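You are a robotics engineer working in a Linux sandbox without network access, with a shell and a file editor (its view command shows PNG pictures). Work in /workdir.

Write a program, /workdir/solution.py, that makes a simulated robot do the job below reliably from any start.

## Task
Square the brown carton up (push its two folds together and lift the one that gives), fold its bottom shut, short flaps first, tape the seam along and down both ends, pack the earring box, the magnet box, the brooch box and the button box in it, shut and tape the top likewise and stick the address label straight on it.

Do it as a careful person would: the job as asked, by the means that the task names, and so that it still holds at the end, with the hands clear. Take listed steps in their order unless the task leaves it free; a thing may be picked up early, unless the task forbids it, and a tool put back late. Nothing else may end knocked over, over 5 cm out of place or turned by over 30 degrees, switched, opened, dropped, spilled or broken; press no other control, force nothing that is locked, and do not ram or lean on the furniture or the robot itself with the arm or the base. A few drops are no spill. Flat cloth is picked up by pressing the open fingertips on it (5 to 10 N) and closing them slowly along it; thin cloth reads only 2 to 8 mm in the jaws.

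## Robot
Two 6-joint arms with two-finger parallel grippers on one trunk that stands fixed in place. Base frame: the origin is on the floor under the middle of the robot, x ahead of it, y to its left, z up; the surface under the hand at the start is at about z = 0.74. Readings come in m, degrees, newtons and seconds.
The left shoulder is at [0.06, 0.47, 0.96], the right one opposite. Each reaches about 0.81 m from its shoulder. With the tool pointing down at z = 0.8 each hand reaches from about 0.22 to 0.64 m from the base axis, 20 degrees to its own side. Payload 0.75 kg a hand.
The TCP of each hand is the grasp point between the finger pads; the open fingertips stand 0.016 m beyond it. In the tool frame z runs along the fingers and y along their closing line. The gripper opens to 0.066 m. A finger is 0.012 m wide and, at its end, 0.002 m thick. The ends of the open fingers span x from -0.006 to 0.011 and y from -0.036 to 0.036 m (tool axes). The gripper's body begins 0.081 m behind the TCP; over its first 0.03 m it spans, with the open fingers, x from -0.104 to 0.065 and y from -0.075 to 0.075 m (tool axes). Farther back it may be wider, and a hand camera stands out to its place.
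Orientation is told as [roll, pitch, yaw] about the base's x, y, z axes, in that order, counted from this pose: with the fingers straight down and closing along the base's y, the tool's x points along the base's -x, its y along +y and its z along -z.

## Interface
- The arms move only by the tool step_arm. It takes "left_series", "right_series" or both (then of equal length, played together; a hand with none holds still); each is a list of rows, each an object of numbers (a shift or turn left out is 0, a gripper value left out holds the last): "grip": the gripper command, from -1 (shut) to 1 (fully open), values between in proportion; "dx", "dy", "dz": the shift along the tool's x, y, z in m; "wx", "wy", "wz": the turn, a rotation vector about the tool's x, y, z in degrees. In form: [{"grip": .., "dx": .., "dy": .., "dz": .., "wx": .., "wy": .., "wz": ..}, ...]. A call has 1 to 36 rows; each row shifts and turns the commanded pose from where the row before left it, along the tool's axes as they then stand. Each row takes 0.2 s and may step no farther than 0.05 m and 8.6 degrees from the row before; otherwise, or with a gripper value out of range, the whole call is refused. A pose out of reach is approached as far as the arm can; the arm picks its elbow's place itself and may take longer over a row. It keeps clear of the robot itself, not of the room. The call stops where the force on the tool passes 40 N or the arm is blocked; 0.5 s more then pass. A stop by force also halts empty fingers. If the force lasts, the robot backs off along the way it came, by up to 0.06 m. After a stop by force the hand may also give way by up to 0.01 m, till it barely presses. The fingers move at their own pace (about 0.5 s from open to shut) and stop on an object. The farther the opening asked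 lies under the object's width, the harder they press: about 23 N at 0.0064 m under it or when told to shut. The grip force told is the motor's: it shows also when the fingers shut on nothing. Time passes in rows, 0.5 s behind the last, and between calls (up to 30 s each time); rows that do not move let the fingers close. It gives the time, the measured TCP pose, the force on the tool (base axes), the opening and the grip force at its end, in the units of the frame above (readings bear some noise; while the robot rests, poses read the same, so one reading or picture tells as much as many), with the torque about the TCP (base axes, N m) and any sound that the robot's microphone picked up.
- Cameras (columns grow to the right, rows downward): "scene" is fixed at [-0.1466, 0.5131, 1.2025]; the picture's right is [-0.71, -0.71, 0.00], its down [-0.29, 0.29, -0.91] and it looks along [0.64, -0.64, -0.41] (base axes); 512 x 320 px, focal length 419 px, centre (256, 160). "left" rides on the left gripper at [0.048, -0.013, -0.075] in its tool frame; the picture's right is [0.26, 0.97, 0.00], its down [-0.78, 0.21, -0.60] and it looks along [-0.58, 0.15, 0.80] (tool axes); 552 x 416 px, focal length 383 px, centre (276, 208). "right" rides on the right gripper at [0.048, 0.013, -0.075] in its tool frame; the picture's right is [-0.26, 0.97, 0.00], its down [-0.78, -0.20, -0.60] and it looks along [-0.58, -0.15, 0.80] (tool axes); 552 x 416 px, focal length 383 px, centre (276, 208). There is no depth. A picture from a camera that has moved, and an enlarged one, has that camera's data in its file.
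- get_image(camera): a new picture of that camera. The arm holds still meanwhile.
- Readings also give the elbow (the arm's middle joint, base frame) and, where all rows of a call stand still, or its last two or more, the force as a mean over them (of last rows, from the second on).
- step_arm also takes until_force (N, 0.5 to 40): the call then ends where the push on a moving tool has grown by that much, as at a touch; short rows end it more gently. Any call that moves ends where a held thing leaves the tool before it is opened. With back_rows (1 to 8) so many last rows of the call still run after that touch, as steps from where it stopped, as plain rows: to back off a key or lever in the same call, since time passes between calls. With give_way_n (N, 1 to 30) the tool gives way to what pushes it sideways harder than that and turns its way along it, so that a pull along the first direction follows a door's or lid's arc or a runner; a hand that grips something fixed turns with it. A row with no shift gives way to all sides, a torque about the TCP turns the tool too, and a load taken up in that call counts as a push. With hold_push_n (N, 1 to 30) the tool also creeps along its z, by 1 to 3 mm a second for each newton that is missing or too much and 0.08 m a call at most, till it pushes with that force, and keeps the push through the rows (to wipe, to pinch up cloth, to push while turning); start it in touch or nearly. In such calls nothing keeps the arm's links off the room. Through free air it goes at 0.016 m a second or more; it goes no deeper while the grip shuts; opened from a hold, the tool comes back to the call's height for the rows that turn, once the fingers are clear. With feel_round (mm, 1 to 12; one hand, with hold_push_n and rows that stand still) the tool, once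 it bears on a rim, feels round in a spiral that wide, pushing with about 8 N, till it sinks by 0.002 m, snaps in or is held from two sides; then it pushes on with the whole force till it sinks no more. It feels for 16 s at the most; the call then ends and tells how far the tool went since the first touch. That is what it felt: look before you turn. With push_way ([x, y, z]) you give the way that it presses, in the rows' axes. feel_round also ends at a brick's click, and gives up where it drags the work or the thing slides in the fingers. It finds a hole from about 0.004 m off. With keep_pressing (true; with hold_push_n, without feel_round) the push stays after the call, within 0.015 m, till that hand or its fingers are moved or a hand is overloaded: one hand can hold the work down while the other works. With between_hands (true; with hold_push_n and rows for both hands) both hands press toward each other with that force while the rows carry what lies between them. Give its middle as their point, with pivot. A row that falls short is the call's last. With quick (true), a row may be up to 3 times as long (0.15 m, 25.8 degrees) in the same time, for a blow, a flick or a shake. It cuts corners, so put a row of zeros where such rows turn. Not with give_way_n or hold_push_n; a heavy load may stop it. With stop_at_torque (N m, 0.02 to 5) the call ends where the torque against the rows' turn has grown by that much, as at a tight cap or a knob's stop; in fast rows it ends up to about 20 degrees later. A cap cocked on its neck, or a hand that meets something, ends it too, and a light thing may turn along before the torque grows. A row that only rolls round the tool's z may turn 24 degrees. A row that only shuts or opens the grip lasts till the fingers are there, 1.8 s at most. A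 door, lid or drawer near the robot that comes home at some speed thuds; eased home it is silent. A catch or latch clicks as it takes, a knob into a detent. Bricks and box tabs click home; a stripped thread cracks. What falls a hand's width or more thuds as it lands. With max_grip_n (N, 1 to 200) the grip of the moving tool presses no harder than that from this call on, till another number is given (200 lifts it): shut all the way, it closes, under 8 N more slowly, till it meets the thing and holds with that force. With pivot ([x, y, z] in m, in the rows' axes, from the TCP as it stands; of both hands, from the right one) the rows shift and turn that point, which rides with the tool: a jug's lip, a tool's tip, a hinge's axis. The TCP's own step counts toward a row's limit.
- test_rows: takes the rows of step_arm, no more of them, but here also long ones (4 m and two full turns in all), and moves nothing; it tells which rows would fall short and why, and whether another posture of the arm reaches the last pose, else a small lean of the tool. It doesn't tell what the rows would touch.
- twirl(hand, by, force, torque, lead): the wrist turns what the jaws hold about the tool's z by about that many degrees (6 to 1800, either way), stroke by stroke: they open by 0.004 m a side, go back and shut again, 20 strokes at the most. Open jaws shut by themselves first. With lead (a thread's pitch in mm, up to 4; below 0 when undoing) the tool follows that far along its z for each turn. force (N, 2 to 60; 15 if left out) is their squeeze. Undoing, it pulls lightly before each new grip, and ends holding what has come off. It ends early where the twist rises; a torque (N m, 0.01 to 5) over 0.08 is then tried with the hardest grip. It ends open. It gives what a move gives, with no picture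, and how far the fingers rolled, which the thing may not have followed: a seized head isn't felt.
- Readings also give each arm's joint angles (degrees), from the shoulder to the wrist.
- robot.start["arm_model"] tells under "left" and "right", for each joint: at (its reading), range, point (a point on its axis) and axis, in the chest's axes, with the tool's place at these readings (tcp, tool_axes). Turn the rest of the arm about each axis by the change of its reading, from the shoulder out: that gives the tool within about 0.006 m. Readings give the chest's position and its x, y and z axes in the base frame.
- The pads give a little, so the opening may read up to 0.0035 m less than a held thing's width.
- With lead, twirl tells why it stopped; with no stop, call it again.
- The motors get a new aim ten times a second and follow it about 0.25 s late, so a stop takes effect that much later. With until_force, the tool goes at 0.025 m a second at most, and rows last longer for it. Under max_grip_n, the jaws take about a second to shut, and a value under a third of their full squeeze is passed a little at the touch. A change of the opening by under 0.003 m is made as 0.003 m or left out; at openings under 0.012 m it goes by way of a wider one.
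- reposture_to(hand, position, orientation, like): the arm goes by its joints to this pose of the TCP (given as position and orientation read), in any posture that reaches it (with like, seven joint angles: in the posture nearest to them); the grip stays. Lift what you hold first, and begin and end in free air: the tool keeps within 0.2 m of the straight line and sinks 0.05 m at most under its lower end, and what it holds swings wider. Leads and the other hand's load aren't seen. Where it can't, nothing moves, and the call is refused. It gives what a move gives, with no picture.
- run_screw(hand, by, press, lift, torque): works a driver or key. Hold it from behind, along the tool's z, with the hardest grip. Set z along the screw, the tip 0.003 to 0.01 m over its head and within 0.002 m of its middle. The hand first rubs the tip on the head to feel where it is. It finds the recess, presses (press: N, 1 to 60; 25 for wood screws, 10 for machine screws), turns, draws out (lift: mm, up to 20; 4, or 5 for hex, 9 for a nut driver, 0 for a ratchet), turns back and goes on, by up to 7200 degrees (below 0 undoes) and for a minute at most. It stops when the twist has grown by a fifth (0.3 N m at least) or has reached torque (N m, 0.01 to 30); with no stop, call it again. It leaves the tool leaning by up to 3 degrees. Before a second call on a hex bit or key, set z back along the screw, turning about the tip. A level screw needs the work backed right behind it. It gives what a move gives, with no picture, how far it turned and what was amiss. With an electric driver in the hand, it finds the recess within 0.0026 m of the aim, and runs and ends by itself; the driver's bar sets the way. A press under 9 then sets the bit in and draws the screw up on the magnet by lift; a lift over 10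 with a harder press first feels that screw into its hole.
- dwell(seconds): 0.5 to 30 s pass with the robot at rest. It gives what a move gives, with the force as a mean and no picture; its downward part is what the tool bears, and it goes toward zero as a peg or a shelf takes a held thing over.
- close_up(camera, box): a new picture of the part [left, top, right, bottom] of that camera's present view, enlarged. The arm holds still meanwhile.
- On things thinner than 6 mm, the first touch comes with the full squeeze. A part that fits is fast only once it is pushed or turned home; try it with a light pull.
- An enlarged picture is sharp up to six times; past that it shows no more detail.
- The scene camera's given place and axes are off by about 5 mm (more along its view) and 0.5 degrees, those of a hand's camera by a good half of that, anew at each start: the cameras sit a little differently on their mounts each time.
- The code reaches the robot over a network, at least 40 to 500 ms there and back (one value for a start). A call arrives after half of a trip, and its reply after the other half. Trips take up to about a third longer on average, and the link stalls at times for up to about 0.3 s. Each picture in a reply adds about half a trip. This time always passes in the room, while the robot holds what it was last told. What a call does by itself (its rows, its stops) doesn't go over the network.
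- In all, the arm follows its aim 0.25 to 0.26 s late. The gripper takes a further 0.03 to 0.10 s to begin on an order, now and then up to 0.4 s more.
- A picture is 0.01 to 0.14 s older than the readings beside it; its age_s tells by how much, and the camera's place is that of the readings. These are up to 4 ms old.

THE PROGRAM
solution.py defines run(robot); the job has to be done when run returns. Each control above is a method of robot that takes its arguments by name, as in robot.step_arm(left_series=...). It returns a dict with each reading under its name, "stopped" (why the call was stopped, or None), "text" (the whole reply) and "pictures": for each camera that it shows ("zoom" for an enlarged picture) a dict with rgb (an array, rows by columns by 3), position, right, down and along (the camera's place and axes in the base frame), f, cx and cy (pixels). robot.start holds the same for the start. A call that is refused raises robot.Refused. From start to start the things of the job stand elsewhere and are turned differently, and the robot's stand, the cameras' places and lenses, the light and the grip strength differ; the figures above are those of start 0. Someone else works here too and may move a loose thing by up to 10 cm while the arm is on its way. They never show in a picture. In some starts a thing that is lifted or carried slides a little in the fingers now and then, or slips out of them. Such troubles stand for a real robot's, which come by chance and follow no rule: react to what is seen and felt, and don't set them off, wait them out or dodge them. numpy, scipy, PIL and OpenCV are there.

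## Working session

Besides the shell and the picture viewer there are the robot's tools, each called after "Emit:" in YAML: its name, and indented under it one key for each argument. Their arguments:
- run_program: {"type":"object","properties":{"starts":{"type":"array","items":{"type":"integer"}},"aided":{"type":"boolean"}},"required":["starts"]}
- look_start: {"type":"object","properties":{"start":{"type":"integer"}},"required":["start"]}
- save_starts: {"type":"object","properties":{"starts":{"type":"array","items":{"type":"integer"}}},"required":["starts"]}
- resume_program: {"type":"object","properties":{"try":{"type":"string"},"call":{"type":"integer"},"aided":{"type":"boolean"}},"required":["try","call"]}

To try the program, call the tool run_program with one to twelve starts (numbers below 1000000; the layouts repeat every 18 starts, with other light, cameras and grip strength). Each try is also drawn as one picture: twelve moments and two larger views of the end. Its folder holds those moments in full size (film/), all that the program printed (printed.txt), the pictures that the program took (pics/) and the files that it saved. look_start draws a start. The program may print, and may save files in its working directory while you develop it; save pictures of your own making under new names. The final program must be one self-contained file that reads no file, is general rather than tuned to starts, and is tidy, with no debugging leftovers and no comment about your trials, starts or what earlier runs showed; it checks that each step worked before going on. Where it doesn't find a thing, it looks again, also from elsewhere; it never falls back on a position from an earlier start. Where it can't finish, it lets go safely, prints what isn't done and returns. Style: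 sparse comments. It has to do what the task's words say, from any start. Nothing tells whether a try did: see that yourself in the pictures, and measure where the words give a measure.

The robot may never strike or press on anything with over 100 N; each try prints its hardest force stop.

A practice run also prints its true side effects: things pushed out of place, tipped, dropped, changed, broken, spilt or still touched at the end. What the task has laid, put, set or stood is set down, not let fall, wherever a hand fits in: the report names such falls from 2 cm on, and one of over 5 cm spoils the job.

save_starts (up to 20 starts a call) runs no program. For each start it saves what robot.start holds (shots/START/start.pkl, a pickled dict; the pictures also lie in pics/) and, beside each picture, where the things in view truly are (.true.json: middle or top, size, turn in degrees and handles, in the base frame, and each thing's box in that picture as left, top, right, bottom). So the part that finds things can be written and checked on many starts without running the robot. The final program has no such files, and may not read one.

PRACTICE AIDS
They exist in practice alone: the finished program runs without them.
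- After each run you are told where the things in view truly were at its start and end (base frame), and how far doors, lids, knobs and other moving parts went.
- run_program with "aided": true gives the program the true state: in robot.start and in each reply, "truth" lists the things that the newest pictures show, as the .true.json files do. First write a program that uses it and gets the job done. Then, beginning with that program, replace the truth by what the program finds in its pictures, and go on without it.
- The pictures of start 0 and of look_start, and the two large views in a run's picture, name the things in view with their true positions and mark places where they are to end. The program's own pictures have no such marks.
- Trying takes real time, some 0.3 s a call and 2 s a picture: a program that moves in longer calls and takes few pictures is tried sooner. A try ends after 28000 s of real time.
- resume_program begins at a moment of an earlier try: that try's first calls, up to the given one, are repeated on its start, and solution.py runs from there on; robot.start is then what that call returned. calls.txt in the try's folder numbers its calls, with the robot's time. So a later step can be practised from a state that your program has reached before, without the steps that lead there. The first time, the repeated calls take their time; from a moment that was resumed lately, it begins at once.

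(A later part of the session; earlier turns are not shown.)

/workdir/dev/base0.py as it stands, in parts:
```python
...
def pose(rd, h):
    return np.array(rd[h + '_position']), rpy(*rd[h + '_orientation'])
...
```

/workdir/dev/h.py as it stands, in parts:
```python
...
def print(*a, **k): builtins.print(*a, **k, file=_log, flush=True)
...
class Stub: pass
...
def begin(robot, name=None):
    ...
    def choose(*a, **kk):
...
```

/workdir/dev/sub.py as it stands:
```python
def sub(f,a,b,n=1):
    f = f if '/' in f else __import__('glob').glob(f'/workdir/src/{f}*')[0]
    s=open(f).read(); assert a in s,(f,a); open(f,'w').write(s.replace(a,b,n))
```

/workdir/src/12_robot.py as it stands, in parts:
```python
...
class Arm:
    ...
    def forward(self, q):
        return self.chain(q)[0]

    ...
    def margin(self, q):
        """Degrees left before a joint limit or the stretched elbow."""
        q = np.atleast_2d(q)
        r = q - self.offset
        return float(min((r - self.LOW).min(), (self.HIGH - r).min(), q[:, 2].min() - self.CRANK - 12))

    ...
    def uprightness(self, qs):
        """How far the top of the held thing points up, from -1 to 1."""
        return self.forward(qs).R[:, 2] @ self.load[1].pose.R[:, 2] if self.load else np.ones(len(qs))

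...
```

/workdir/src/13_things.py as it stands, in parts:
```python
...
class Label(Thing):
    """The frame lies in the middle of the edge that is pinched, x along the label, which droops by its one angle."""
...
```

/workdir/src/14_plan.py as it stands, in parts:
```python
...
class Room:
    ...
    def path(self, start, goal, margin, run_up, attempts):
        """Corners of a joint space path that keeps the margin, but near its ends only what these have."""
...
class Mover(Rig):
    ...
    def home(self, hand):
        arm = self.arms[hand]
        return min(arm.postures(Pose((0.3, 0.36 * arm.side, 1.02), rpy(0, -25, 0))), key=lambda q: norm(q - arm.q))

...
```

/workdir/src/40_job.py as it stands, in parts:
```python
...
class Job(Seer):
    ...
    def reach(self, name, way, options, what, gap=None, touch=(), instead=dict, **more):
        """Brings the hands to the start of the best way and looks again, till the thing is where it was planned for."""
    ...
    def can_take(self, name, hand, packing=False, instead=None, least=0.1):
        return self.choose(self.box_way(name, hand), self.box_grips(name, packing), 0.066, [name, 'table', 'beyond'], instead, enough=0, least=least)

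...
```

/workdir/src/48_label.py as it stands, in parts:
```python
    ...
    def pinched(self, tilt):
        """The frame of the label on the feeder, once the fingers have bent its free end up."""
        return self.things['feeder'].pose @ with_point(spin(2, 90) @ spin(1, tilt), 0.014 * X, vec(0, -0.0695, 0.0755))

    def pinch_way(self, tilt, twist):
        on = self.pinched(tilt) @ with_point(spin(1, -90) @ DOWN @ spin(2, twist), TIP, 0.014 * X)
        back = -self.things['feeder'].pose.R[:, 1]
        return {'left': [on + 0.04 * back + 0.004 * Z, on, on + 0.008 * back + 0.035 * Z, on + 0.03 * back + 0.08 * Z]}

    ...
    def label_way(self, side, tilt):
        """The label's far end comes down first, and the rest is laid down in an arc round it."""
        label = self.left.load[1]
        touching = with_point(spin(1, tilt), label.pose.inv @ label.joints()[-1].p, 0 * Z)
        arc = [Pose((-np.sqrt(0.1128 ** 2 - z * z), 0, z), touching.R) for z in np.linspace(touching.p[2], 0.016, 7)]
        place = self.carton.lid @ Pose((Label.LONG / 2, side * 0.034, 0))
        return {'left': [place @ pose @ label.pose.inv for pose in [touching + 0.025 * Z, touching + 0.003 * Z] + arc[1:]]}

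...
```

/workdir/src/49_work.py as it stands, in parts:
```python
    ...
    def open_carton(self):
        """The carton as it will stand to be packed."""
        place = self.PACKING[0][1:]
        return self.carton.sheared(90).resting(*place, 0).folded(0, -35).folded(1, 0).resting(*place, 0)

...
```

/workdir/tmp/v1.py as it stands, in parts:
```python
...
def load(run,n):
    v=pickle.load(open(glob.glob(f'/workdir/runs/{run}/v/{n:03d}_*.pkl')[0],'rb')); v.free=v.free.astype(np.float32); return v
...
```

```bash
cd /workdir && cat src/42_square.py; sed -n 1,400p src/30_see.py
```

```text
    # ------------------------------------------------------------ squaring up

    def feel_table(self, hand, pose):
        """How far above the pose the fingers stand when they touch the table."""
        self.press(hand, pose, -4 * Z, pose.p)
        return (self.arms[hand].now @ TIP - pose @ TIP)[2]

    def pin_way(self, carton, u, lean, level=0.0):
        """The left fingers pin the rim of the undermost flap, leaning away so that the flap above slides up past them."""
        R = spin(2, lean / 3) @ spin(0, 28) @ spin(1, -lean) @ DOWN
        return {'left': [carton.ground @ with_point(R, vec(0.003 + 0.008 * np.sign(lean), -0.002, 0.016), vec(u, v, z + level))
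                         for v, z in ((-0.129, 0.035), (-0.1305, 0), (-0.129, 0.0065), (-0.118, 0.0065))]}

    def scoop_way(self, carton, tilt, level=0.0):
        """A right finger slips under the fold that gives and lifts it."""
        def finger(u, z, angle=0):
            R = spin(2, 90) @ spin(0, np.interp(angle, (0, 45), (tilt, 55))) @ DOWN
            return carton.ground @ with_point(R, TIP - 0.034 * Y, vec(u, -0.028, z + level))

        arc = [finger(0.106 + 0.142 * np.cos(np.radians(a)), 0.003 + 0.142 * np.sin(np.radians(a)), a) for a in range(0, 46, 5)]
        return {'right': [finger(0.265, 0.035), finger(0.265, 0.0008), finger(0.263, 0.003)] + arc + arc[-2:2:-1] + [finger(0.275, 0.04, 10)]}

    def push_way(self, carton, azimuth, lean, level=(0, 0)):
        """The left fingers back one fold; the right ones push the other toward it and on past square."""
        ground = carton.ground
        R = spin(2, azimuth) @ spin(1, -lean) @ DOWN
        back = [ground @ with_point(R, TIP + 0.006 * X, vec(u, -0.025, z + level[0])) for u, z in ((-0.125, 0.04), (-0.12, 0.005), (-0.113, -0.001))]

        def fold(angle):
            return vec(0.107 + 0.152 * np.cos(np.radians(angle)), -0.025, 0.006 + level[1] + 0.15 * np.sin(np.radians(angle)))

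        def finger(side, at):
            return ground @ with_point(spin(2, 90) @ spin(0, 28) @ DOWN, TIP + side * 0.0225 * Y, at)

        outer = lambda a, ahead=0.006: finger(-1, fold(a) - ahead * unit(fold(a) - fold(0) + 0.364 * X) - (0.006, 0, 0.015))
        inner = lambda a, deep: finger(1, fold(a) + (max(a - 95, 0) * 0.0005 - 0.046, 0, -deep))
        first = max(carton.shear, 12)
        over = [inner(a, 0) for a in np.linspace(91, 135, 12)] + [inner(a, 0.002) for a in np.linspace(135, 80, 8)] + [inner(80, -0.045)]
        if first > 80:
            return {'right': [inner(first, -0.045), inner(first, 0.002)] + over}
        return {'left': back, 'right': [outer(first, -0.03) + 0.03 * Z, outer(first, -0.02)] + [outer(a) for a in np.linspace(first, 86, 14)] + over}

    PINS = [(abs(u + 0.01) * 5 + lean / 200, u, lean) for u in (-0.01, -0.04, 0.02) for lean in (0, 20, 35, 44)]
    SCOOPS = [(0, 42), (0.2, 34)]
    PUSHES = [(abs(azimuth) / 100 + (46 - lean) / 30, azimuth, lean) for azimuth in (0, 15, -15, 30) for lean in (46, 42)]

    def squarable(self, carton, spare):
        stages = [(self.pin_way, self.PINS, 0.0), (self.scoop_way, self.SCOOPS, 0.066)] if carton.shear < 8 else []
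        low = {'carton': carton.sheared(min(carton.shear, 12))}
        return (self.room_to_square(carton) > spare
                and all(self.choose(lambda *choices: way(carton, *choices), options, gap, ['carton', 'table'], low, enough=0, least=35 * spare)
                        for way, options, gap in stages + [(self.push_way, self.PUSHES, {'left': 0, 'right': 0.045})]))

    def room_to_square(self, carton):
        return self.room_for(carton.sheared(2), carton.sheared(135)) - 0.001

    def squaring_place(self, yaws, spare):
        """The nearest (x, y, yaw) with that much to spare, as far from the robot as is of use."""
        carton = self.carton
        x, y = carton.ground.p[:2]
        for to, yaw in sorted(product(np.arange(-0.21, 0, 0.015), yaws), key=lambda place: np.hypot(place[0] - y, (place[1] - carton.yaw) * 0.004)):
            out = next((out for out in np.arange(np.clip(x, 0.44, 0.45), 0.395, -0.0025)
                        if self.room_to_square(carton.laid(flat(out, to, yaw))) > spare), None)
            if out and self.squarable(carton.laid(flat(out, to, yaw)), spare):
                return out, to, yaw

    def drag_way(self, start, shift, pivot=0.0, angle=0.0, lean=0.0):
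        """The right fingertips drag the carton, as it would lie shifted by start; the left ones hold the point it turns about."""
        carton = self.carton
        ground, upright = carton.ground + start, carton.shear > 70
        stops = [ground.about(ground @ (pivot * X), Z * angle * s) + shift * s for s in np.linspace(0, 1, 7)]
        if self.room_for(*map(carton.laid, stops[::2])) < min(0.005 if angle else 0.002, self.room_for(carton) - 0.001) or upright and angle:
            return None
        at = vec(0, 0, 0.157) if upright else vec(0.19 if angle else 0.075, 0, 0.007)
        above = Z * (0.047 + 0.15 * np.sin(np.radians(carton.shear)) - at[2])
        tips = [stop @ with_point(spin(2, 90) @ DOWN, TIP, at) for stop in stops]
        ways = {'right': [tips[0] + above] + tips}
        if angle:
            pin = with_point(spin(2, -90) @ spin(1, -lean) @ DOWN, TIP + 0.006 * X, ground @ vec(pivot, 0, 0.007))
            ways['left'] = [pin + above, pin]
        return ways

    def drag(self, *move):
        upright = self.carton.shear > 70
        self.reach('carton', lambda: self.drag_way(0, *move), [(0,)], 'slide the carton', {'left': 0, 'right': 0.066}, ['table'],
                   lambda: {'carton': self.carton if upright else self.carton.sheared(2)})
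        ways, force = self.drag_way(0, *move), {'left': 5, 'right': 5 if upright else 8}
        beyond = {hand: self.press(hand, poses[1], -force[hand] * Z, poses[1].p) for hand, poses in ways.items()}
        tips = ways['right'][1:]
        end = self.right.now.p + tips[-1].p - tips[0].p
        push = force['right'] * (0.4 * unit(tips[-1].p - tips[-2].p + 1e-9) - Z)
        self.move(right=[self.right.bearing(tip - beyond['right'] * Z, push) for tip in tips[1:]], step=0.01, twist=3, rest=1)
        for attempt in range(2):
            short = np.clip(end - self.right.now.p, -0.01, 0.01) * (1, 1, 0)
            if norm(short) > 0.0015:
                self.move(right=self.right.goal + short, rest=1)
        carton = self.carton if upright else self.carton.sheared(min(self.carton.shear, 25))
        self.things['carton'] = carton.laid(tips[-1] @ tips[0].inv @ carton.ground)
        self.move(**{hand: self.arms[hand].now + (poses[0].p - poses[1].p) for hand, poses in ways.items()}, step=0.015, rest=1)
        self.observe('carton')

    def lay_out(self):
        """Brings the carton to where both hands have room to square it up."""
        for attempt in range(14):
            carton = self.carton
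            if self.squarable(carton, 0.004 * (attempt == 0 and carton.shear < 8)):
                return
            same, others = [carton.yaw], range(-113, -76, 4)
            searches = (same, 0.008), (same, 0.004), (others, 0.008), (same, 0.0025), (others, 0.004), (same, 0.001), (others, 0.001)
            goal = next(filter(None, (self.squaring_place(*search) for search in searches)), None)
            if goal is None:
                break
            shift, angle = np.r_[goal[:2] - carton.ground.p[:2], 0], goal[2] - carton.yaw
            turns = [(0.6 * (1 - share) + np.hypot(dx, dy) * 3 + 0.2 * bool(dx or dy), vec(dx, dy, 0), 0, pivot, angle * share, lean)
                     for dx, dy, share, pivot, lean in product((0, -0.02, 0.02, -0.045, 0.045), (0, 0.04, -0.04, 0.08), (1, 0.6, 0.3), (0.02, -0.07), (30, 46))]
            chosen = angle and self.choose(self.drag_way, turns, 0.0, ['carton', 'table'], enough=0.4, least=0.05)
            if chosen and not chosen[0][0].any():
                self.drag(*chosen[0][1:])
                continue
            shift = chosen[0][0] if chosen else shift
            slides = shift, shift * X, shift * Y, shift * Y - 0.015 * X, -0.02 * X, 0.02 * X
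            self.drag(next((slide for slide in slides if norm(slide) > min(0.005, norm(shift) / 2) and self.drag_way(0, slide)), shift))
        raise Trouble('there is no room to square the carton up')

    def lift_fold(self, level):
        def way(u, lean, tilt):
            return self.pin_way(self.carton, u, lean, level[0]) | self.scoop_way(self.carton, tilt, level[1])

        options = [(cost + more, u, lean, tilt) for cost, u, lean in self.PINS for more, tilt in self.SCOOPS]
        choices = self.reach('carton', way, options, 'lift a fold', {'left': 0, 'right': 0.066}, ['table'])
        for k, hand in enumerate(HANDS):
            level[k] += self.feel_table(hand, way(*choices)[hand][1])
        pin, scoop = way(*choices).values()
        self.move(left=pin[2] + 0.006 * Z, right=scoop[2] + 0.006 * Z)
        self.move(left=pin[2], right=scoop[2], rest=1)
        self.settle(*HANDS, within=0.001)
        self.move(left=pin[3], step=0.005, rest=1)
        self.press('left', pin[3] - 0.003 * Z, -9 * Z, pin[3] @ TIP)
        self.move(right=scoop[3], step=0.005, rest=1)
        self.move(right=scoop[4:], step=0.012, rest=1)
        self.move(left=[pin[2] + 0.008 * Z, pin[0]], rest=1)
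        self.things['carton'] = self.carton.sheared(15)

    def push_folds(self, level):
        way = lambda *choices: self.push_way(self.carton, *choices, level)
        ways = way(*self.reach('carton', way, self.PUSHES, 'push the folds together', {'left': 0, 'right': 0.045}, ['table'],
                               lambda: {'carton': self.carton.sheared(min(self.carton.shear, 12))}))
        back, push = ways.get('left'), ways['right']
        self.move(left=back and back[1:], right=[push[1]] * 2, step=0.01, rest=1)
        self.move(right=push[2:-20], step=0.015, rest=1)
        # Past square, only the friction under a firm downward push keeps the carton from sliding.
        tip = TIP + 0.0225 * Y
        beyond = self.press('right', push[-21], -14 * Z, push[-21] @ tip)
        self.things['carton'] = self.carton.sheared(91)
        if back:
            self.move(left=[back[1] + 0.01 * Z, back[0] - 0.12 * self.carton.pose.R[:, 0] + 0.02 * Z])
        self.move(right=[self.right.bearing(pose - beyond * Z, -force * Z, pose @ tip)
                         for pose, force in zip(push[-20:-9], np.interp(range(11), (4, 10), (14, 6)))], step=0.006, rest=1)
        self.call('dwell', seconds=5)
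        self.move(right=push[-9:], step=0.015, rest=1)
        self.things['carton'] = self.carton.sheared(88)

    def square(self):
        level = [0.0, 0.0]
        for attempt in range(9):
            if abs(self.carton.shear - 90) < 3 + attempt:
                return
            self.lay_out()
            (self.lift_fold if self.carton.shear < 8 else self.push_folds)(level)
            self.observe('carton')
        raise Trouble('the carton does not square up')


# ---------------------------------------------------------------- looking

class Seer(Mover):
    """Keeps track of where the things are."""
    UNMOVED, LYING = (0.002, 0.002, 0.0015, 0.5, 0.5, 1), (0.02, 0.02, 0.0025, 0.8, 0.8, 12)
    HELD, LOOSE = (0.008, 0.002, 0.008, 1.2, 8, 1.2), (0.015, 0.015, 0.015, 10, 10, 10)

    def explore(self):
        views, landmarks = survey(self)
        self.things['leaflet'] = find_leaflet(landmarks)
        self.swing(**{hand: self.home(hand) for hand in HANDS}, rest=1)
        views.append(self.look('scene'))
        self.tables = {name: table_colour([v for v in views if v.name == name]) for name in (*HANDS, 'scene')}
        self.take_stock([classify(v, self.tables[v.name]) for v in views])

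    def take_stock(self, views):
        foot = self.things['leaflet'].pose
        self.depth = float(np.clip((foot @ vec(0, -0.13 - foot.p[1], 0))[0] - 0.19, 0.385, 0.44))
        models = {'feeder': Thing(flat(0, 0, 0), FEEDER), 'gun': Thing(flat(0, 0, 0, TABLE + 0.029), GUN),
                  'carton': Carton(Pose(0 * Z)).resting(0, 0, -90, 90), **{name: Box(name, flat(0, 0, 0)) for name in BOXES}}
        for name, model in models.items():
            yaws = np.arange(-54, 55, 6) if name == 'carton' else np.arange(0, 360, 10)
            fit = self.best_fit(name, likely_places(model, views, (0.47, -0.12), (0.24, 0.55), yaws, 4), views, self.LYING)
            self.things[name] = fit.thing
            if not fit.sure:
                self.observe(name)
        self.gun_home = self.things['gun'].pose
        self.edge = self.find_edge([v for v in views if v.pose.p[0] > 0.27 and v.name != 'scene'])

    def find_edge(self, views):
        """Where the table's colour begins, on the near side."""
        spots = np.stack(np.meshgrid(np.arange(0.185, 0.34, 0.002), np.arange(-0.4, 0.34, 0.01), TABLE, indexing='ij'), -1)[:, :, 0]
        rises, things = 0, self.around('robot')
        for view in views:
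            seen = view.shows(spots) & (things.distance(spots.reshape(-1, 3)).reshape(spots.shape[:2]) > 0.012)
            bare = view.tint('table', view.project(spots))
            rises = rises + ((bare[6:] - bare[:-6]) * seen[6:] * seen[:-6]).sum(1)
        return spots[3 + np.argmax(ndimage.gaussian_filter1d(rises, 1.5)), 0, 0]

    def holder(self, name):
        return next((arm for arm in self.arms.values() if arm.load and arm.load[0] == name), None)

    def known(self, name):
        arm = self.holder(name)
        return arm.load[1].at(arm.now @ arm.load[1].pose) if arm else self.things[name]

    def around(self, name):
        names = [*self.things, *(arm.load[0] for arm in self.arms.values() if arm.load)]
        return Solid([b for other in names if other not in (name, 'table', 'beyond') for b in self.known(other).blocks()])

    def best_fit(self, name, guesses, views, spread, angles=()):
        others, arm = self.around(name), self.holder(name)
        if arm:
            guesses = [guess.changed(np.r_[slid, 0, slid, 0, swing, 0, 0 * guess.angles], arm.now)
                       for guess, slid, swing in product(guesses, (0, -0.013, 0.013), (0, -9, 9))]
        fit = max((Fit(guess, views, others, np.r_[spread, guess.play], arm and arm.now) for guess in guesses), key=lambda fit: fit.score)
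        for k in np.flatnonzero(fit.thing.play > 10):
            if fit.missed(k) or k in angles:
                trials = range(-45, 56, 25) if k % 2 else range(-5, 96, 25) if k else range(3, 104, 20)
                bent = [fit.thing.changed(np.eye(len(fit.spread))[6 + k] * (to - fit.thing.angles[k])) for to in trials]
                fits = [fit] + [Fit(guess, views, others, fit.spread) for guess in bent]
                fit = max(fits, key=lambda f: f.evidence(k) + 2 * (f is fits[0]) - 9 * (k % 2 and f.thing.angles[k] > 70))
        return fit

    def glance(self, thing, margin, cameras=(*HANDS, 'scene')):
        """Pictures from those cameras that face the thing as they stand."""
        views = []
        for name in cameras:
            camera = self.scene if name == 'scene' else self.arms[name].camera
            if name != 'scene':
                camera.pose = self.arms[name].now @ self.arms[name].lens
            points = thing.outline()[camera.shows(thing.outline())]
            if len(points) > 1 and thing.faces(camera.pose.p):
                pixels, pad = camera.project(points), camera.f * margin / camera.depth(points).mean()
                half = ((np.ptp(pixels, axis=0) / 2 + pad) / camera.size).max() * camera.size
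                half = np.clip(half, camera.size / 12, camera.size / 2)
                middle = np.clip((pixels.min(0) + pixels.max(0)) / 2, half, camera.size - half)
                view = self.look(name, np.r_[middle - half, middle + half] if half[0] < 0.4 * camera.size[0] else None)
                views.append(classify(view, self.tables[name]))
        return views

    def look_at(self, thing, seen, size=None):
        """Brings the camera of a free hand to see the thing from a new side; gives that hand."""
        point, size = thing.middle.p, size or np.ptp(thing.outline(), axis=0).max()
        used = [unit(v.pose.p - point) for v in seen]
        screens = Solid([b for t in self.things.values() for b in t.blocks() if t.middle.apart(thing.middle)[0] > 0.02 or size < 0.1])

        def way(hand, azimuth, rise, far, roll):
            back, other = spin(2, azimuth) @ spin(1, -rise) @ X, self.arms[HANDS[1 - HANDS.index(hand)]]
            line = point + np.outer(np.linspace(0.05, far, 8), back)
            if thing.face is not None and back @ thing.face < 0.5:
                return None
            if between((line, 0), [part[:35] for part in other.body(other.q)]).min() > 0.02 and screens.depth(line[-1], (point + 0.02 * Z - line[-1])[None])[0] > 0.9:
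                R = spin(2, azimuth) @ spin(1, -90 - rise) @ spin(2, roll) @ spin(0, -8)
                return {hand: [Pose(line[-1], R) @ self.arms[hand].lens.inv]}

        options = [(0.5 * max([0] + [u @ spin(2, azimuth) @ spin(1, -rise) @ X for u in used]) ** 4 + abs(rise - 55) / 250 + 0.1 * bool(more),
                    hand, azimuth, rise, 0.2 + 0.5 * size + more, roll)
                   for hand in HANDS if not self.arms[hand].load
                   for azimuth, rise, more, roll in product(range(0, 360, 30), (-5, 15, 35) if point[2] > 1.02 else (35, 55, 75),
                                                             (0, -0.04, 0.06), range(0, 360, 60))]
        platform = Thing(Pose(0 * Z), [((-0.4, -0.7, 0), (0.2, 0.7, 0.92))])
        chosen = self.choose(way, options, 0.066, instead={'platform': platform}, beside=None, enough=0.7)
        if chosen:
            (hand, *_), tracks = chosen
            self.travel(hand, tracks[hand][0], 0.066)
            return [hand]
        return []

    def unmoved(self, name):
        """Looks without moving, and tells whether the thing is still where it is thought to be."""
        thing = self.things[name]
        fit = Fit(thing, self.glance(thing, 0.03), self.around(name), np.r_[self.UNMOVED, np.minimum(thing.play, 3)], reach=0.01)
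        if fit.agreement > 0.5 and np.abs(fit.thing.corner_points() - thing.corner_points()).max() < 0.012:
            self.things[name] = fit.thing
            return True
        return False

    def review(self):
        """One look over the table; what someone has moved is found anew."""
        view = classify(self.look('scene'), self.tables['scene'])
        for name in self.things.keys() & {'carton', 'gun', 'feeder', *BOXES}:
            thing = self.things[name]
            fit = Fit(thing, [view], self.around(name), np.r_[self.UNMOVED, np.minimum(thing.play, 3)], reach=0.01)
            if len(fit.hits) > 9 and fit.hits.mean() < 0.2:
                with suppress(Trouble):
                    self.follow(name)

    def follow(self, name):
        before = self.things[name].pose
        self.observe(name)
        if name == 'gun':
            self.gun_home = self.things[name].pose @ before.inv @ self.gun_home

    def contains(self, name):
        """Whether the colour of that box shows inside the open carton."""
        carton = self.things['carton']
        inside = Thing(carton.lid - 0.06 * Z, [((-0.1, -0.07, 0), (0.1, 0.07, 0))])
        inside.face, spots, walls = Z, inside.blocks()[0].points(0.005), Solid(carton.blocks())
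        views, cameras = [], HANDS
        for attempt in range(3):
            for view in self.glance(inside, 0.02, cameras):
                shown = spots[view.shows(spots) & (walls.depth(view.pose.p, spots - view.pose.p) > 1)]
                if len(shown) and (view.tint(name, view.project(shown)) > 0.6).sum() > 15:
                    return True
                views.append(view)
            cameras = attempt < 2 and self.look_at(inside, views)
        return False

    def check_grip(self, name):
        """Notes how a held thing has slid in the fingers, if that shows without moving."""
        fit = self.best_fit(name, [self.known(name)], self.glance(self.known(name), 0.02, [self.holder(name).name, 'scene']), self.HELD)
        if fit.agreement > 0.6:
            self.hold(self.holder(name).name, name, fit.thing)

    def observe(self, name, others=(), angles=()):
        """Finds the thing anew, moving free hands to see it if need be; others are further guesses."""
        arm, thing = self.holder(name), self.known(name)
        spread, views = self.HELD if arm else self.LYING, self.glance(thing, 0.04)
        for attempt in range(7):
            fit = self.best_fit(name, [thing, *others], views, spread, angles)
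            if views and arm and fit.agreement < 0.65:
                fit = max(fit, self.best_fit(name, [fit.thing], views, self.LOOSE), key=lambda fit: fit.score)
            if views and not arm and (fit.agreement < 0.65 or not fit.sure):
                guesses = [place for shape in [thing, *others, *thing.tumbles() * (attempt > 1)] for place in
                           likely_places(shape, views, thing.middle.p, 0.12 + 0.05 * attempt, np.arange(-90, 90, 10) * (1 + (attempt > 2)), 2)]
                fit = self.best_fit(name, [fit.thing, *guesses], views, spread, angles)
            surprise = np.abs(fit.thing.angles - thing.angles).max(initial=0) > 30 and attempt < 2
            if fit.blur < 0.0026 + 0.0004 * attempt and not surprise and all(fit.doubt[6 + k] < 5 or attempt > 2 for k in angles):
                if arm:
                    self.hold(arm.name, name, fit.thing)
                else:
                    self.things[name] = fit.thing
                return
            aim = fit.thing if fit.agreement > 0.5 else thing
            cameras = self.look_at(aim, views, size=0.3 if attempt > 2 else None) + ['scene'] * (not arm)
            if attempt == 3 and fit.agreement < 0.55:
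                views, cameras = [], (*HANDS, 'scene')
            views += self.glance(aim, 0.15, cameras)
        raise Trouble(f'the {name} is not to be seen')

    def hold(self, hand, name, thing):
        arm = self.arms[hand]
        self.things.pop(name, None)
        arm.load = name, thing.at(arm.now.inv @ thing.pose)
        arm.held = np.vstack([b.spheres() for b in arm.load[1].blocks()])


def find_leaflet(landmarks):
    """The leaflet leans back at the table's far side, and its print yields many landmarks."""
    x, y, z = landmarks[(landmarks[:, 2] > TABLE + 0.085) & (landmarks[:, 0] > 0.55) & (landmarks[:, 1] < 0.2)].T
    feet = x - (z - TABLE) * np.tan(np.radians(30))
    foot, slope = max(product(np.arange(0.5, 0.75, 0.002), np.arange(-0.3, 0.3, 0.01)),
                      key=lambda line: np.exp(-((feet - line[0] + line[1] * y) / 0.004) ** 2).sum())
    on = np.abs(feet - foot + slope * y) < 0.006
    if on.sum() < 12:
        raise Trouble('the leaflet is not to be seen')
    middle = np.percentile(y[on], 97) - 0.195
    return leaflet(flat(foot - slope * middle, middle, np.degrees(np.arctan(slope))))
```

```bash
cd /workdir && cat > tmp/e1.py <<'E'
from sub import sub
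sub('48', '''        self.pinch = self.reach('feeder', self.pinch_way, self.PINCHES, 'take the label', 0.022)
''', '''        def way(tilt, twist, onward):
            """Led on to the carton, the way keeps the wrist in a posture that can also lay the label."""
            poses = self.pinch_way(tilt, twist)['left']
            return {'left': poses + self.label_way(-1, 27, Label(poses[1].inv @ self.pinched(tilt), 14))['left'][:onward]}

        options = [(abs(tilt - 22) / 50 + 0.6 * (not onward), tilt, twist, onward) for tilt, twist, onward in product((22, 28, 35), (90, -90), (1, 0))]
        self.pinch = self.reach('feeder', way, options, 'take the label', 0.022)[:2]
''')
sub('48', '''    PINCHES = [(abs(tilt - 22) / 50, tilt, twist) for tilt in (22, 28, 35) for twist in (90, -90)]

''', '')
sub('48', '''    def label_way(self, side, tilt):
        """The label's far end comes down first, and the rest is laid down in an arc round it."""
        label = self.left.load[1]
''', '''    def label_way(self, side, tilt, label=None):
        """The label's far end comes down first, and the rest is laid down in an arc round it."""
        label = label or self.left.load[1]
''')
sub('14', "def path(self, start, goal, margin, run_up, attempts):", "def path(self, start, goal, margin, run_up, attempts, lean=0.2):")
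sub('14', "least = arm.uprightness(ends).min() - 0.2", "least = arm.uprightness(ends).min() - lean")
sub('14', '''        corners = room.path(arm.q, q, 0.025, 0, 200) or room.path(arm.q, q, 0.023, 0.2, 1000) or room.path(arm.q, q, 0.01, 0.2, 3000)
''', '''        searches = (0.025, 0, 200), (0.023, 0.2, 1000), (0.01, 0.2, 3000), (0.02, 0.2, 1000, 2)
        corners = next(filter(None, (room.path(arm.q, q, *search) for search in searches)), None)
''')
E
PYTHONPATH=dev python3 tmp/e1.py; grep -n "path" dev/h.py dev/t.py dev/dry | head; grep -n PINCHES -r src dev
cat > tmp/lb2.py <<'E'
import sys; sys.path.insert(0,'dev')
from h import *
import glob
for f in sorted(glob.glob('ck/seal2_*.pkl')):
    g = begin(None, os.path.basename(f)[:-4])
    for a in g.arms.values(): a.q = g.home(a.name); a.goal = a.forward(a.q)
    def way(tilt, twist, onward):
        poses = g.pinch_way(tilt, twist)['left']
        return {'left': poses + g.label_way(-1, 27, Label(poses[1].inv @ g.pinched(tilt), 14))['left'][:onward]}
    options = [(abs(tilt - 22) / 50 + 0.6 * (not onward), tilt, twist, onward) for tilt, twist, onward in product((22, 28, 35), (90, -90), (1, 0))]
    ch, tr = g.choose(way, options, 0.022, ['feeder'])
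    qs = tr['left']
    print(f, ch, np.round(qs[0]), np.round(qs[-1]), round(g.left.margin(qs)), np.round(g.things['feeder'].pose.p[:2], 2), round(g.things['feeder'].yaw))
E
python3 tmp/lb2.py
```

```text
dev/h.py:56:    print('MARK', name, 'call', s.n, os.path.basename(os.getcwd()))
dev/h.py:87:    V = {int(os.path.basename(f).split('_')[0]): pickle.load(open(f, 'rb')) for f in sorted(glob.glob(run + '/v/*.pkl'))}
dev/h.py:195:_path = Room.path
dev/h.py:196:def path_(s, a, b, margin, u, n):
dev/h.py:197:    r = _path(s, a, b, margin, u, n); c = s.clearance(np.array([a, b])) * 1000
dev/h.py:198:    if (r is None and u) or (r and c.min() < -6): print(f'   path {s.arm.name} {margin} {"FAILED" if r is None else len(r)} ends {c.round()}')
dev/h.py:200:Room.path = path_
dev/t.py:85:def tag_of(): return os.path.basename(os.getcwd()).split('start')[-1] if INRUN else 'dry'
dev/dry:3:import runpy; runpy.run_path('/workdir/solution.py')['run'](None); print('dry ok')" 2>&1 | tail -${2:-25} | cut -c1-220
ck/seal2_1.pkl [22, 90, 1] [-55.  40. 106.  95.  60. -53.] [-71.  39.  75.  79.  24.  -1.] 25 [0.59 0.21] -77
ck/seal2_19.pkl [22, 90, 1] [-55.  40. 106.  95.  60. -53.] [-71.  41.  73.  77.  25.   1.] 25 [0.59 0.21] -77
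ck/seal2_24.pkl [22, 90, 1] [-47.  35. 119. 128.  50. -68.] [-72.  40.  74.  78.  26.  -1.] 27 [0.61 0.18] -97
ck/seal2_26.pkl [22, -90, 1] [-58.  44.  98. -79. -54. -49.] [ -71.   41.   73. -104.  -26.    1.] 20 [0.6  0.09] -90
ck/seal2_28.pkl [35, -90, 1] [ -54.   58.   56. -118.  -63.  -12.] [ -71.   41.   74. -102.  -26.   -0.] 5 [0.66 0.11] -71
ck/seal2_30.pkl [22, 90, 1] [-42.  31. 132. 148.  53. -80.] [-71.  42.  73.  78.  26.  -1.] 19 [0.58 0.19] -105
ck/seal2_31.pkl [22, 90, 1] [-54.  41. 106. 108.  52. -55.] [-72.  41.  73.  78.  26.  -0.] 23 [0.61 0.14] -90
ck/seal2_32.pkl [22, -90, 1] [-62.  44.  98. -85. -58. -49.] [ -71.   41.   73. -103.  -27.    0.] 20 [0.57 0.1 ] -87
ck/seal2_33.pkl [22, -90, 1] [-44.  38. 111. -60. -49. -62.] [ -69.   42.   71. -106.  -23.    5.] 25 [0.65 0.2 ] -89
ck/seal2_34.pkl [22, -90, 1] [-32.  33. 127. -16. -49. -84.] [ -70.   41.   74. -102.  -25.   -1.] 27 [0.62 0.2 ] -109
ck/seal2_35.pkl [22, -90, 1] [-37.  34. 122. -14. -45. -84.] [ -70.   40.   75. -101.  -23.   -1.] 27 [0.61 0.13] -116
ck/seal2_36.pkl [22, 90, 1] [-38.  34. 123. 153.  48. -79.] [-70.  41.  73.  78.  25.   0.] 13 [0.62 0.18] -107
ck/seal2_40.pkl [22, -90, 1] [-60.  46.  93. -87. -58. -45.] [ -70.   42.   72. -103.  -26.    0.] 19 [0.6 0.1] -85
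ck/seal2_45.pkl [22, 90, 1] [-46.  38. 112. 142.  42. -70.] [-71.  42.  71.  77.  27.   0.] 25 [0.62 0.1 ] -109
```

```bash
cd /workdir && cut -c1-200 runs/086_start23/log.txt | sed -n 1,75p
```

```text
== see 0 0.0 07:39
MARK see_23 call 38 086_start23
== clear 38 71.1 07:43
#39 pick the magnet box up: [0, 0, 22, 0, -0.020] {l: (23, 17)} 0s
   unm #41-42 magnet box [490,83,742] yaw -31 d0 a0.95/84 s0.9 err [0,-1,0] 0.4 0s
   che #48-49 magnet box [490,85,778] yaw -31 d1 a0.83/55 s1.5 err [0,1,1] 0s
#49 put the magnet box aside: [0.54, 0.312, 30] {l: (27, 28)} 0s
   obs #57-58 magnet box [542,311,742] yaw 30 d2 a0.93/70 s1.3 err [-1,1,1] 0.4 0s
#59 pick the button box up: [180, -15, 22, 0, -0.023] {l: (15, 18)} 0s
   unm #61-62 button box [461,255,741] yaw -62 d2 a0.95/82 s1.1 err [-1,0,0] 0.0 0s
   che #70-71 button box [465,257,778] yaw -77 d0 a0.38/56 s2.3 err [4,2,-1] 0s
#71 put the button box aside: [0.450, 0.312, 90] {l: (25, 12)} 0s
   obs #77-78 button box [444,312,741] yaw -75 d16 a0.95/73 s1.9 err [-2,-1,1] 0.5 0s
#79 pick the button box up: [0, -15, 0, 0, -0.023] {l: (36, 14)} 1s
   unm #81-82 button box [444,313,741] yaw -75 d1 a0.95/84 s1.0 err [-1,0,1] 0.5 0s
   che #88-89 button box [437,313,779] yaw -90 d0 a0.28/49 s3.8 err [-9,-1,0] 0s
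#89 put the button box aside: [0.465, 0.312, 270] {l: (33, 8)} 0s
   obs #95-96 button box [472,313,741] yaw -80 d14 a0.95/84 s1.1 err [0,0,0] -0.3 0s
#97 pick the button box up: [180, 15, 10, 0, 0.023] {l: (28, 15)} 1s
   unm #100-101 button box [471,313,741] yaw -80 d1 a0.94/65 s1.2 err [-1,-1,1] -0.2 0s
   che #108-109 button box [476,315,780] yaw -65 d0 a0.40/39 s3.6 err [3,1,0] 0s
#109 put the button box aside: [0.435, 0.312, 90] {l: (34, 12)} 0s
   obs #116-117 button box [431,311,742] yaw -105 d16 a0.94/65 s1.8 err [-1,-1,2] 0.1 0s
#118 pick the button box up: [180, -15, 22, 0, 0.023] {l: (35, 18)} 0s
   unm #120-121 button box [431,311,741] yaw -106 d1 a0.94/62 s1.4 err [-2,0,1] -0.0 0s
   che #128-129 button box [424,315,779] yaw -120 d0 a0.33/51 s4.3 err [-7,3,1] 0s
#129 put the button box aside: [0.450, 0.312, 90] {l: (29, 9)} 0s
   obs #135-136 button box [456,313,741] yaw -78 d14 a0.94/59 s2.0 err [-1,0,1] 0.5 0s
#137 pick the button box up: [0, 0, 0, 0, -0.023] {l: (35, 14)} 1s
   unm #139-140 button box [457,313,741] yaw -78 d1 a0.95/84 s1.0 err [0,0,1] 0.4 0s
   che #146-147 button box [456,313,778] yaw -79 d1 a0.86/53 s2.4 err [0,0,0] 0s
#147 put the button box aside: [0.435, 0.312, 270] {l: (36, 14)} 0s
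   obs #153-154 button box [436,311,741] yaw -90 d1 a0.94/84 s1.1 err [0,0,0] -0.1 0s
#155 pick the button box up: [0, 0, 0, 0, -0.023] {l: (36, 14)} 0s
   unm #157-158 button box [436,311,741] yaw -90 d0 a0.95/84 s1.0 err [0,0,0] -0.1 0s
   che #165-166 button box [436,310,778] yaw -90 d2 a0.86/54 s2.8 err [-1,0,-1] 0s
#166 put the button box aside: [0.465, 0.312, 270] {l: (33, 8)} 0s
   obs #171-172 button box [465,313,741] yaw -89 d1 a0.93/84 s1.1 err [0,0,0] 0.4 0s
#173 pick the button box up: [0, 15, 0, 0, -0.023] {l: (33, 14)} 1s
   unm #175-176 button box [465,313,741] yaw -89 d0 a0.95/84 s1.0 err [0,0,0] 0.3 0s
   che #182-183 button box [470,315,778] yaw -74 d0 a0.27/63 s1.8 err [4,0,0] 0s
#183 put the button box aside: [0.435, 0.312, 270] {l: (36, 14)} 0s
   obs #190-191 button box [433,312,741] yaw -105 d16 a0.94/84 s1.1 err [-1,-1,1] 0.2 0s
MARK clear_23 call 191 086_start23
== stand 191 336.9 07:58
#192 lift a fold: [-0.01, 35, 42] {l: (13, 18), r: (31, 26)} 0s
   unm #196-198 carton [467,-176,750] yaw -86 roll 90 [2,0,0,0,0,0,0,0,0] d1 a0.82/87 s1.1 err [0,0,1] 0.0  0s
   obs #217-219 carton [468,-181,764] yaw -86 roll 90 [13,-1,0,0,-2,0,0,0,0] d10 a0.76/106 s2.4 err [0,-8,2] 0.1  0s
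#220 push the folds together: [-15, 42] {l: (12, 14), r: (35, 34)} 0s
   unm #224-226 carton [467,-177,764] yaw -87 roll 90 [13,-1,0,0,-1,0,0,1,-1] d4 a0.75/115 s1.3 err [0,-4,2] -0.1  0s
   obs #236-238 carton [469,-102,821] yaw -87 roll 90 [87,0,1,0,0,0,0,0,-1] d7 a0.92/185 s1.3 err [0,0,1] -0.0  0s
TROUBLE 238 stand Trouble('there is no room to take the carton')
      at erect > bring > draw_near
MARK trouble1_23 call 238 086_start23
   obs #241-242 carton [469,-102,821] yaw -87 roll 90 [87,1,1,0,-1,0,0,-1,-1] d1 a0.90/161 s1.6 err [-1,0,1] 0.1  0s
== stand 242 448.3 08:03
TROUBLE 242 stand Trouble('there is no room to take the carton')
      at erect > bring > draw_near
MARK trouble2_23 call 242 086_start23
   obs #243-244 carton [468,-103,821] yaw -87 roll 90 [88,1,2,0,-1,1,0,-1,-1] d1 a0.90/164 s1.7 err [-1,0,1] 0.1  0s
== stand 244 448.3 08:03
TROUBLE 244 stand Trouble('there is no room to take the carton')
      at erect > bring > draw_near
MARK trouble3_23 call 244 086_start23
   obs #245-246 carton [468,-103,821] yaw -87 roll 90 [87,1,2,-1,-1,1,0,-1,-1] d1 a0.91/160 s1.6 err [-1,-1,1] 0.1  0s
== stand 246 448.3 08:03
TROUBLE 246 stand Trouble('there is no room to take the carton')
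      at erect > bring > draw_near
   obs #247-248 carton [468,-103,821] yaw -87 roll 90 [87,1,3,-1,-1,1,0,-1,-1] d1 a0.91/164 s1.6 err [-1,-1,1] 0.1  0s
UNDONE ['square the carton up', 'fold the bottom shut', 'tape the bottom', 'turn the carton over', 'pack the boxes', 'fold the top shut', 'tape the top', 'stick the label on'] 248 448.3 08:03 cpu 44
```

```bash
cd /workdir && sed -i 's/^def path_(s, a, b, margin, u, n):/def path_(s, a, b, margin, u, n, *more):/; s/r = _path(s, a, b, margin, u, n);/r = _path(s, a, b, margin, u, n, *more);/' dev/h.py && python3 - <<'E'
import re, glob
for f in sorted(glob.glob('/workdir/runs/08[0-6]*/log.txt')):
    L = open(f).read().split('\n')
    for i, l in enumerate(L):
        m = re.match(r'#\d+ pick the (\w+) box up: \[(\S+), (-?15), (.*?)\]', l)
        if m:
            che = next((x for x in L[i+1:i+5] if x.startswith('   che')), '')
            obs = next((x for x in L[i+1:i+7] if x.startswith('   obs')), '')
            print(f[14:26], m[1], m[3], m[4], re.findall(r'a\d\.\d+', che), re.findall(r' d\d+', obs))
E
cat > tmp/c1.py <<'E'
import sys; sys.path.insert(0,'dev')
from h import *
g = begin(None, 'clear_23')
for n in BOXES:
    t = g.things[n]; print(n, t.pose.p, round(t.yaw), t.size, [bool(g.can_take(n, 'left', True, {'carton': g.open_carton()}, l)) for l in (0.3, 0.1, 0)])
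print(g.things['feeder'].pose.p, g.edge)
g = begin(None, 'see_23')
for n in BOXES:
    t = g.things[n]; print(n, t.pose.p, round(t.yaw))
E
python3 tmp/c1.py
```

```text
081_start26/ brooch -15 22, 0, -0.013 ['a0.44'] [' d13']
081_start28/ brooch 15 46, 13, -0.013 ['a0.43'] [' d8']
081_start31/ brooch 15 46, 13, 0 ['a0.44'] [' d11']
086_start19/ brooch -15 46, 0, -0.013 ['a0.54'] [' d11']
086_start19/ brooch 15 22, 0, -0.013 ['a0.38'] [' d12']
086_start23/ button -15 22, 0, -0.023 ['a0.38'] [' d16']
086_start23/ button -15 0, 0, -0.023 ['a0.28'] [' d14']
086_start23/ button 15 10, 0, 0.023 ['a0.40'] [' d16']
086_start23/ button -15 22, 0, 0.023 ['a0.33'] [' d14']
086_start23/ button 15 0, 0, -0.023 ['a0.27'] [' d16']
earring box [0.37   0.2856 0.7403] 0 [0.052 0.052 0.026] [True, True, True]
magnet box [0.5422 0.3107 0.7417] 30 [0.075 0.05  0.03 ] [True, True, True]
brooch box [0.3843 0.0726 0.7411] -106 [0.062 0.05  0.024] [False, False, False]
button box [0.4326 0.3124 0.741 ] -105 [0.08  0.045 0.028] [False, False, False]
[0.6935 0.2204 0.7423] 0.3030000000000001
earring box [0.37   0.2856 0.7403] 0
magnet box [0.4906 0.0827 0.7416] -31
brooch box [0.3843 0.0726 0.7411] -106
button box [0.4622 0.2555 0.7401] -63
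```

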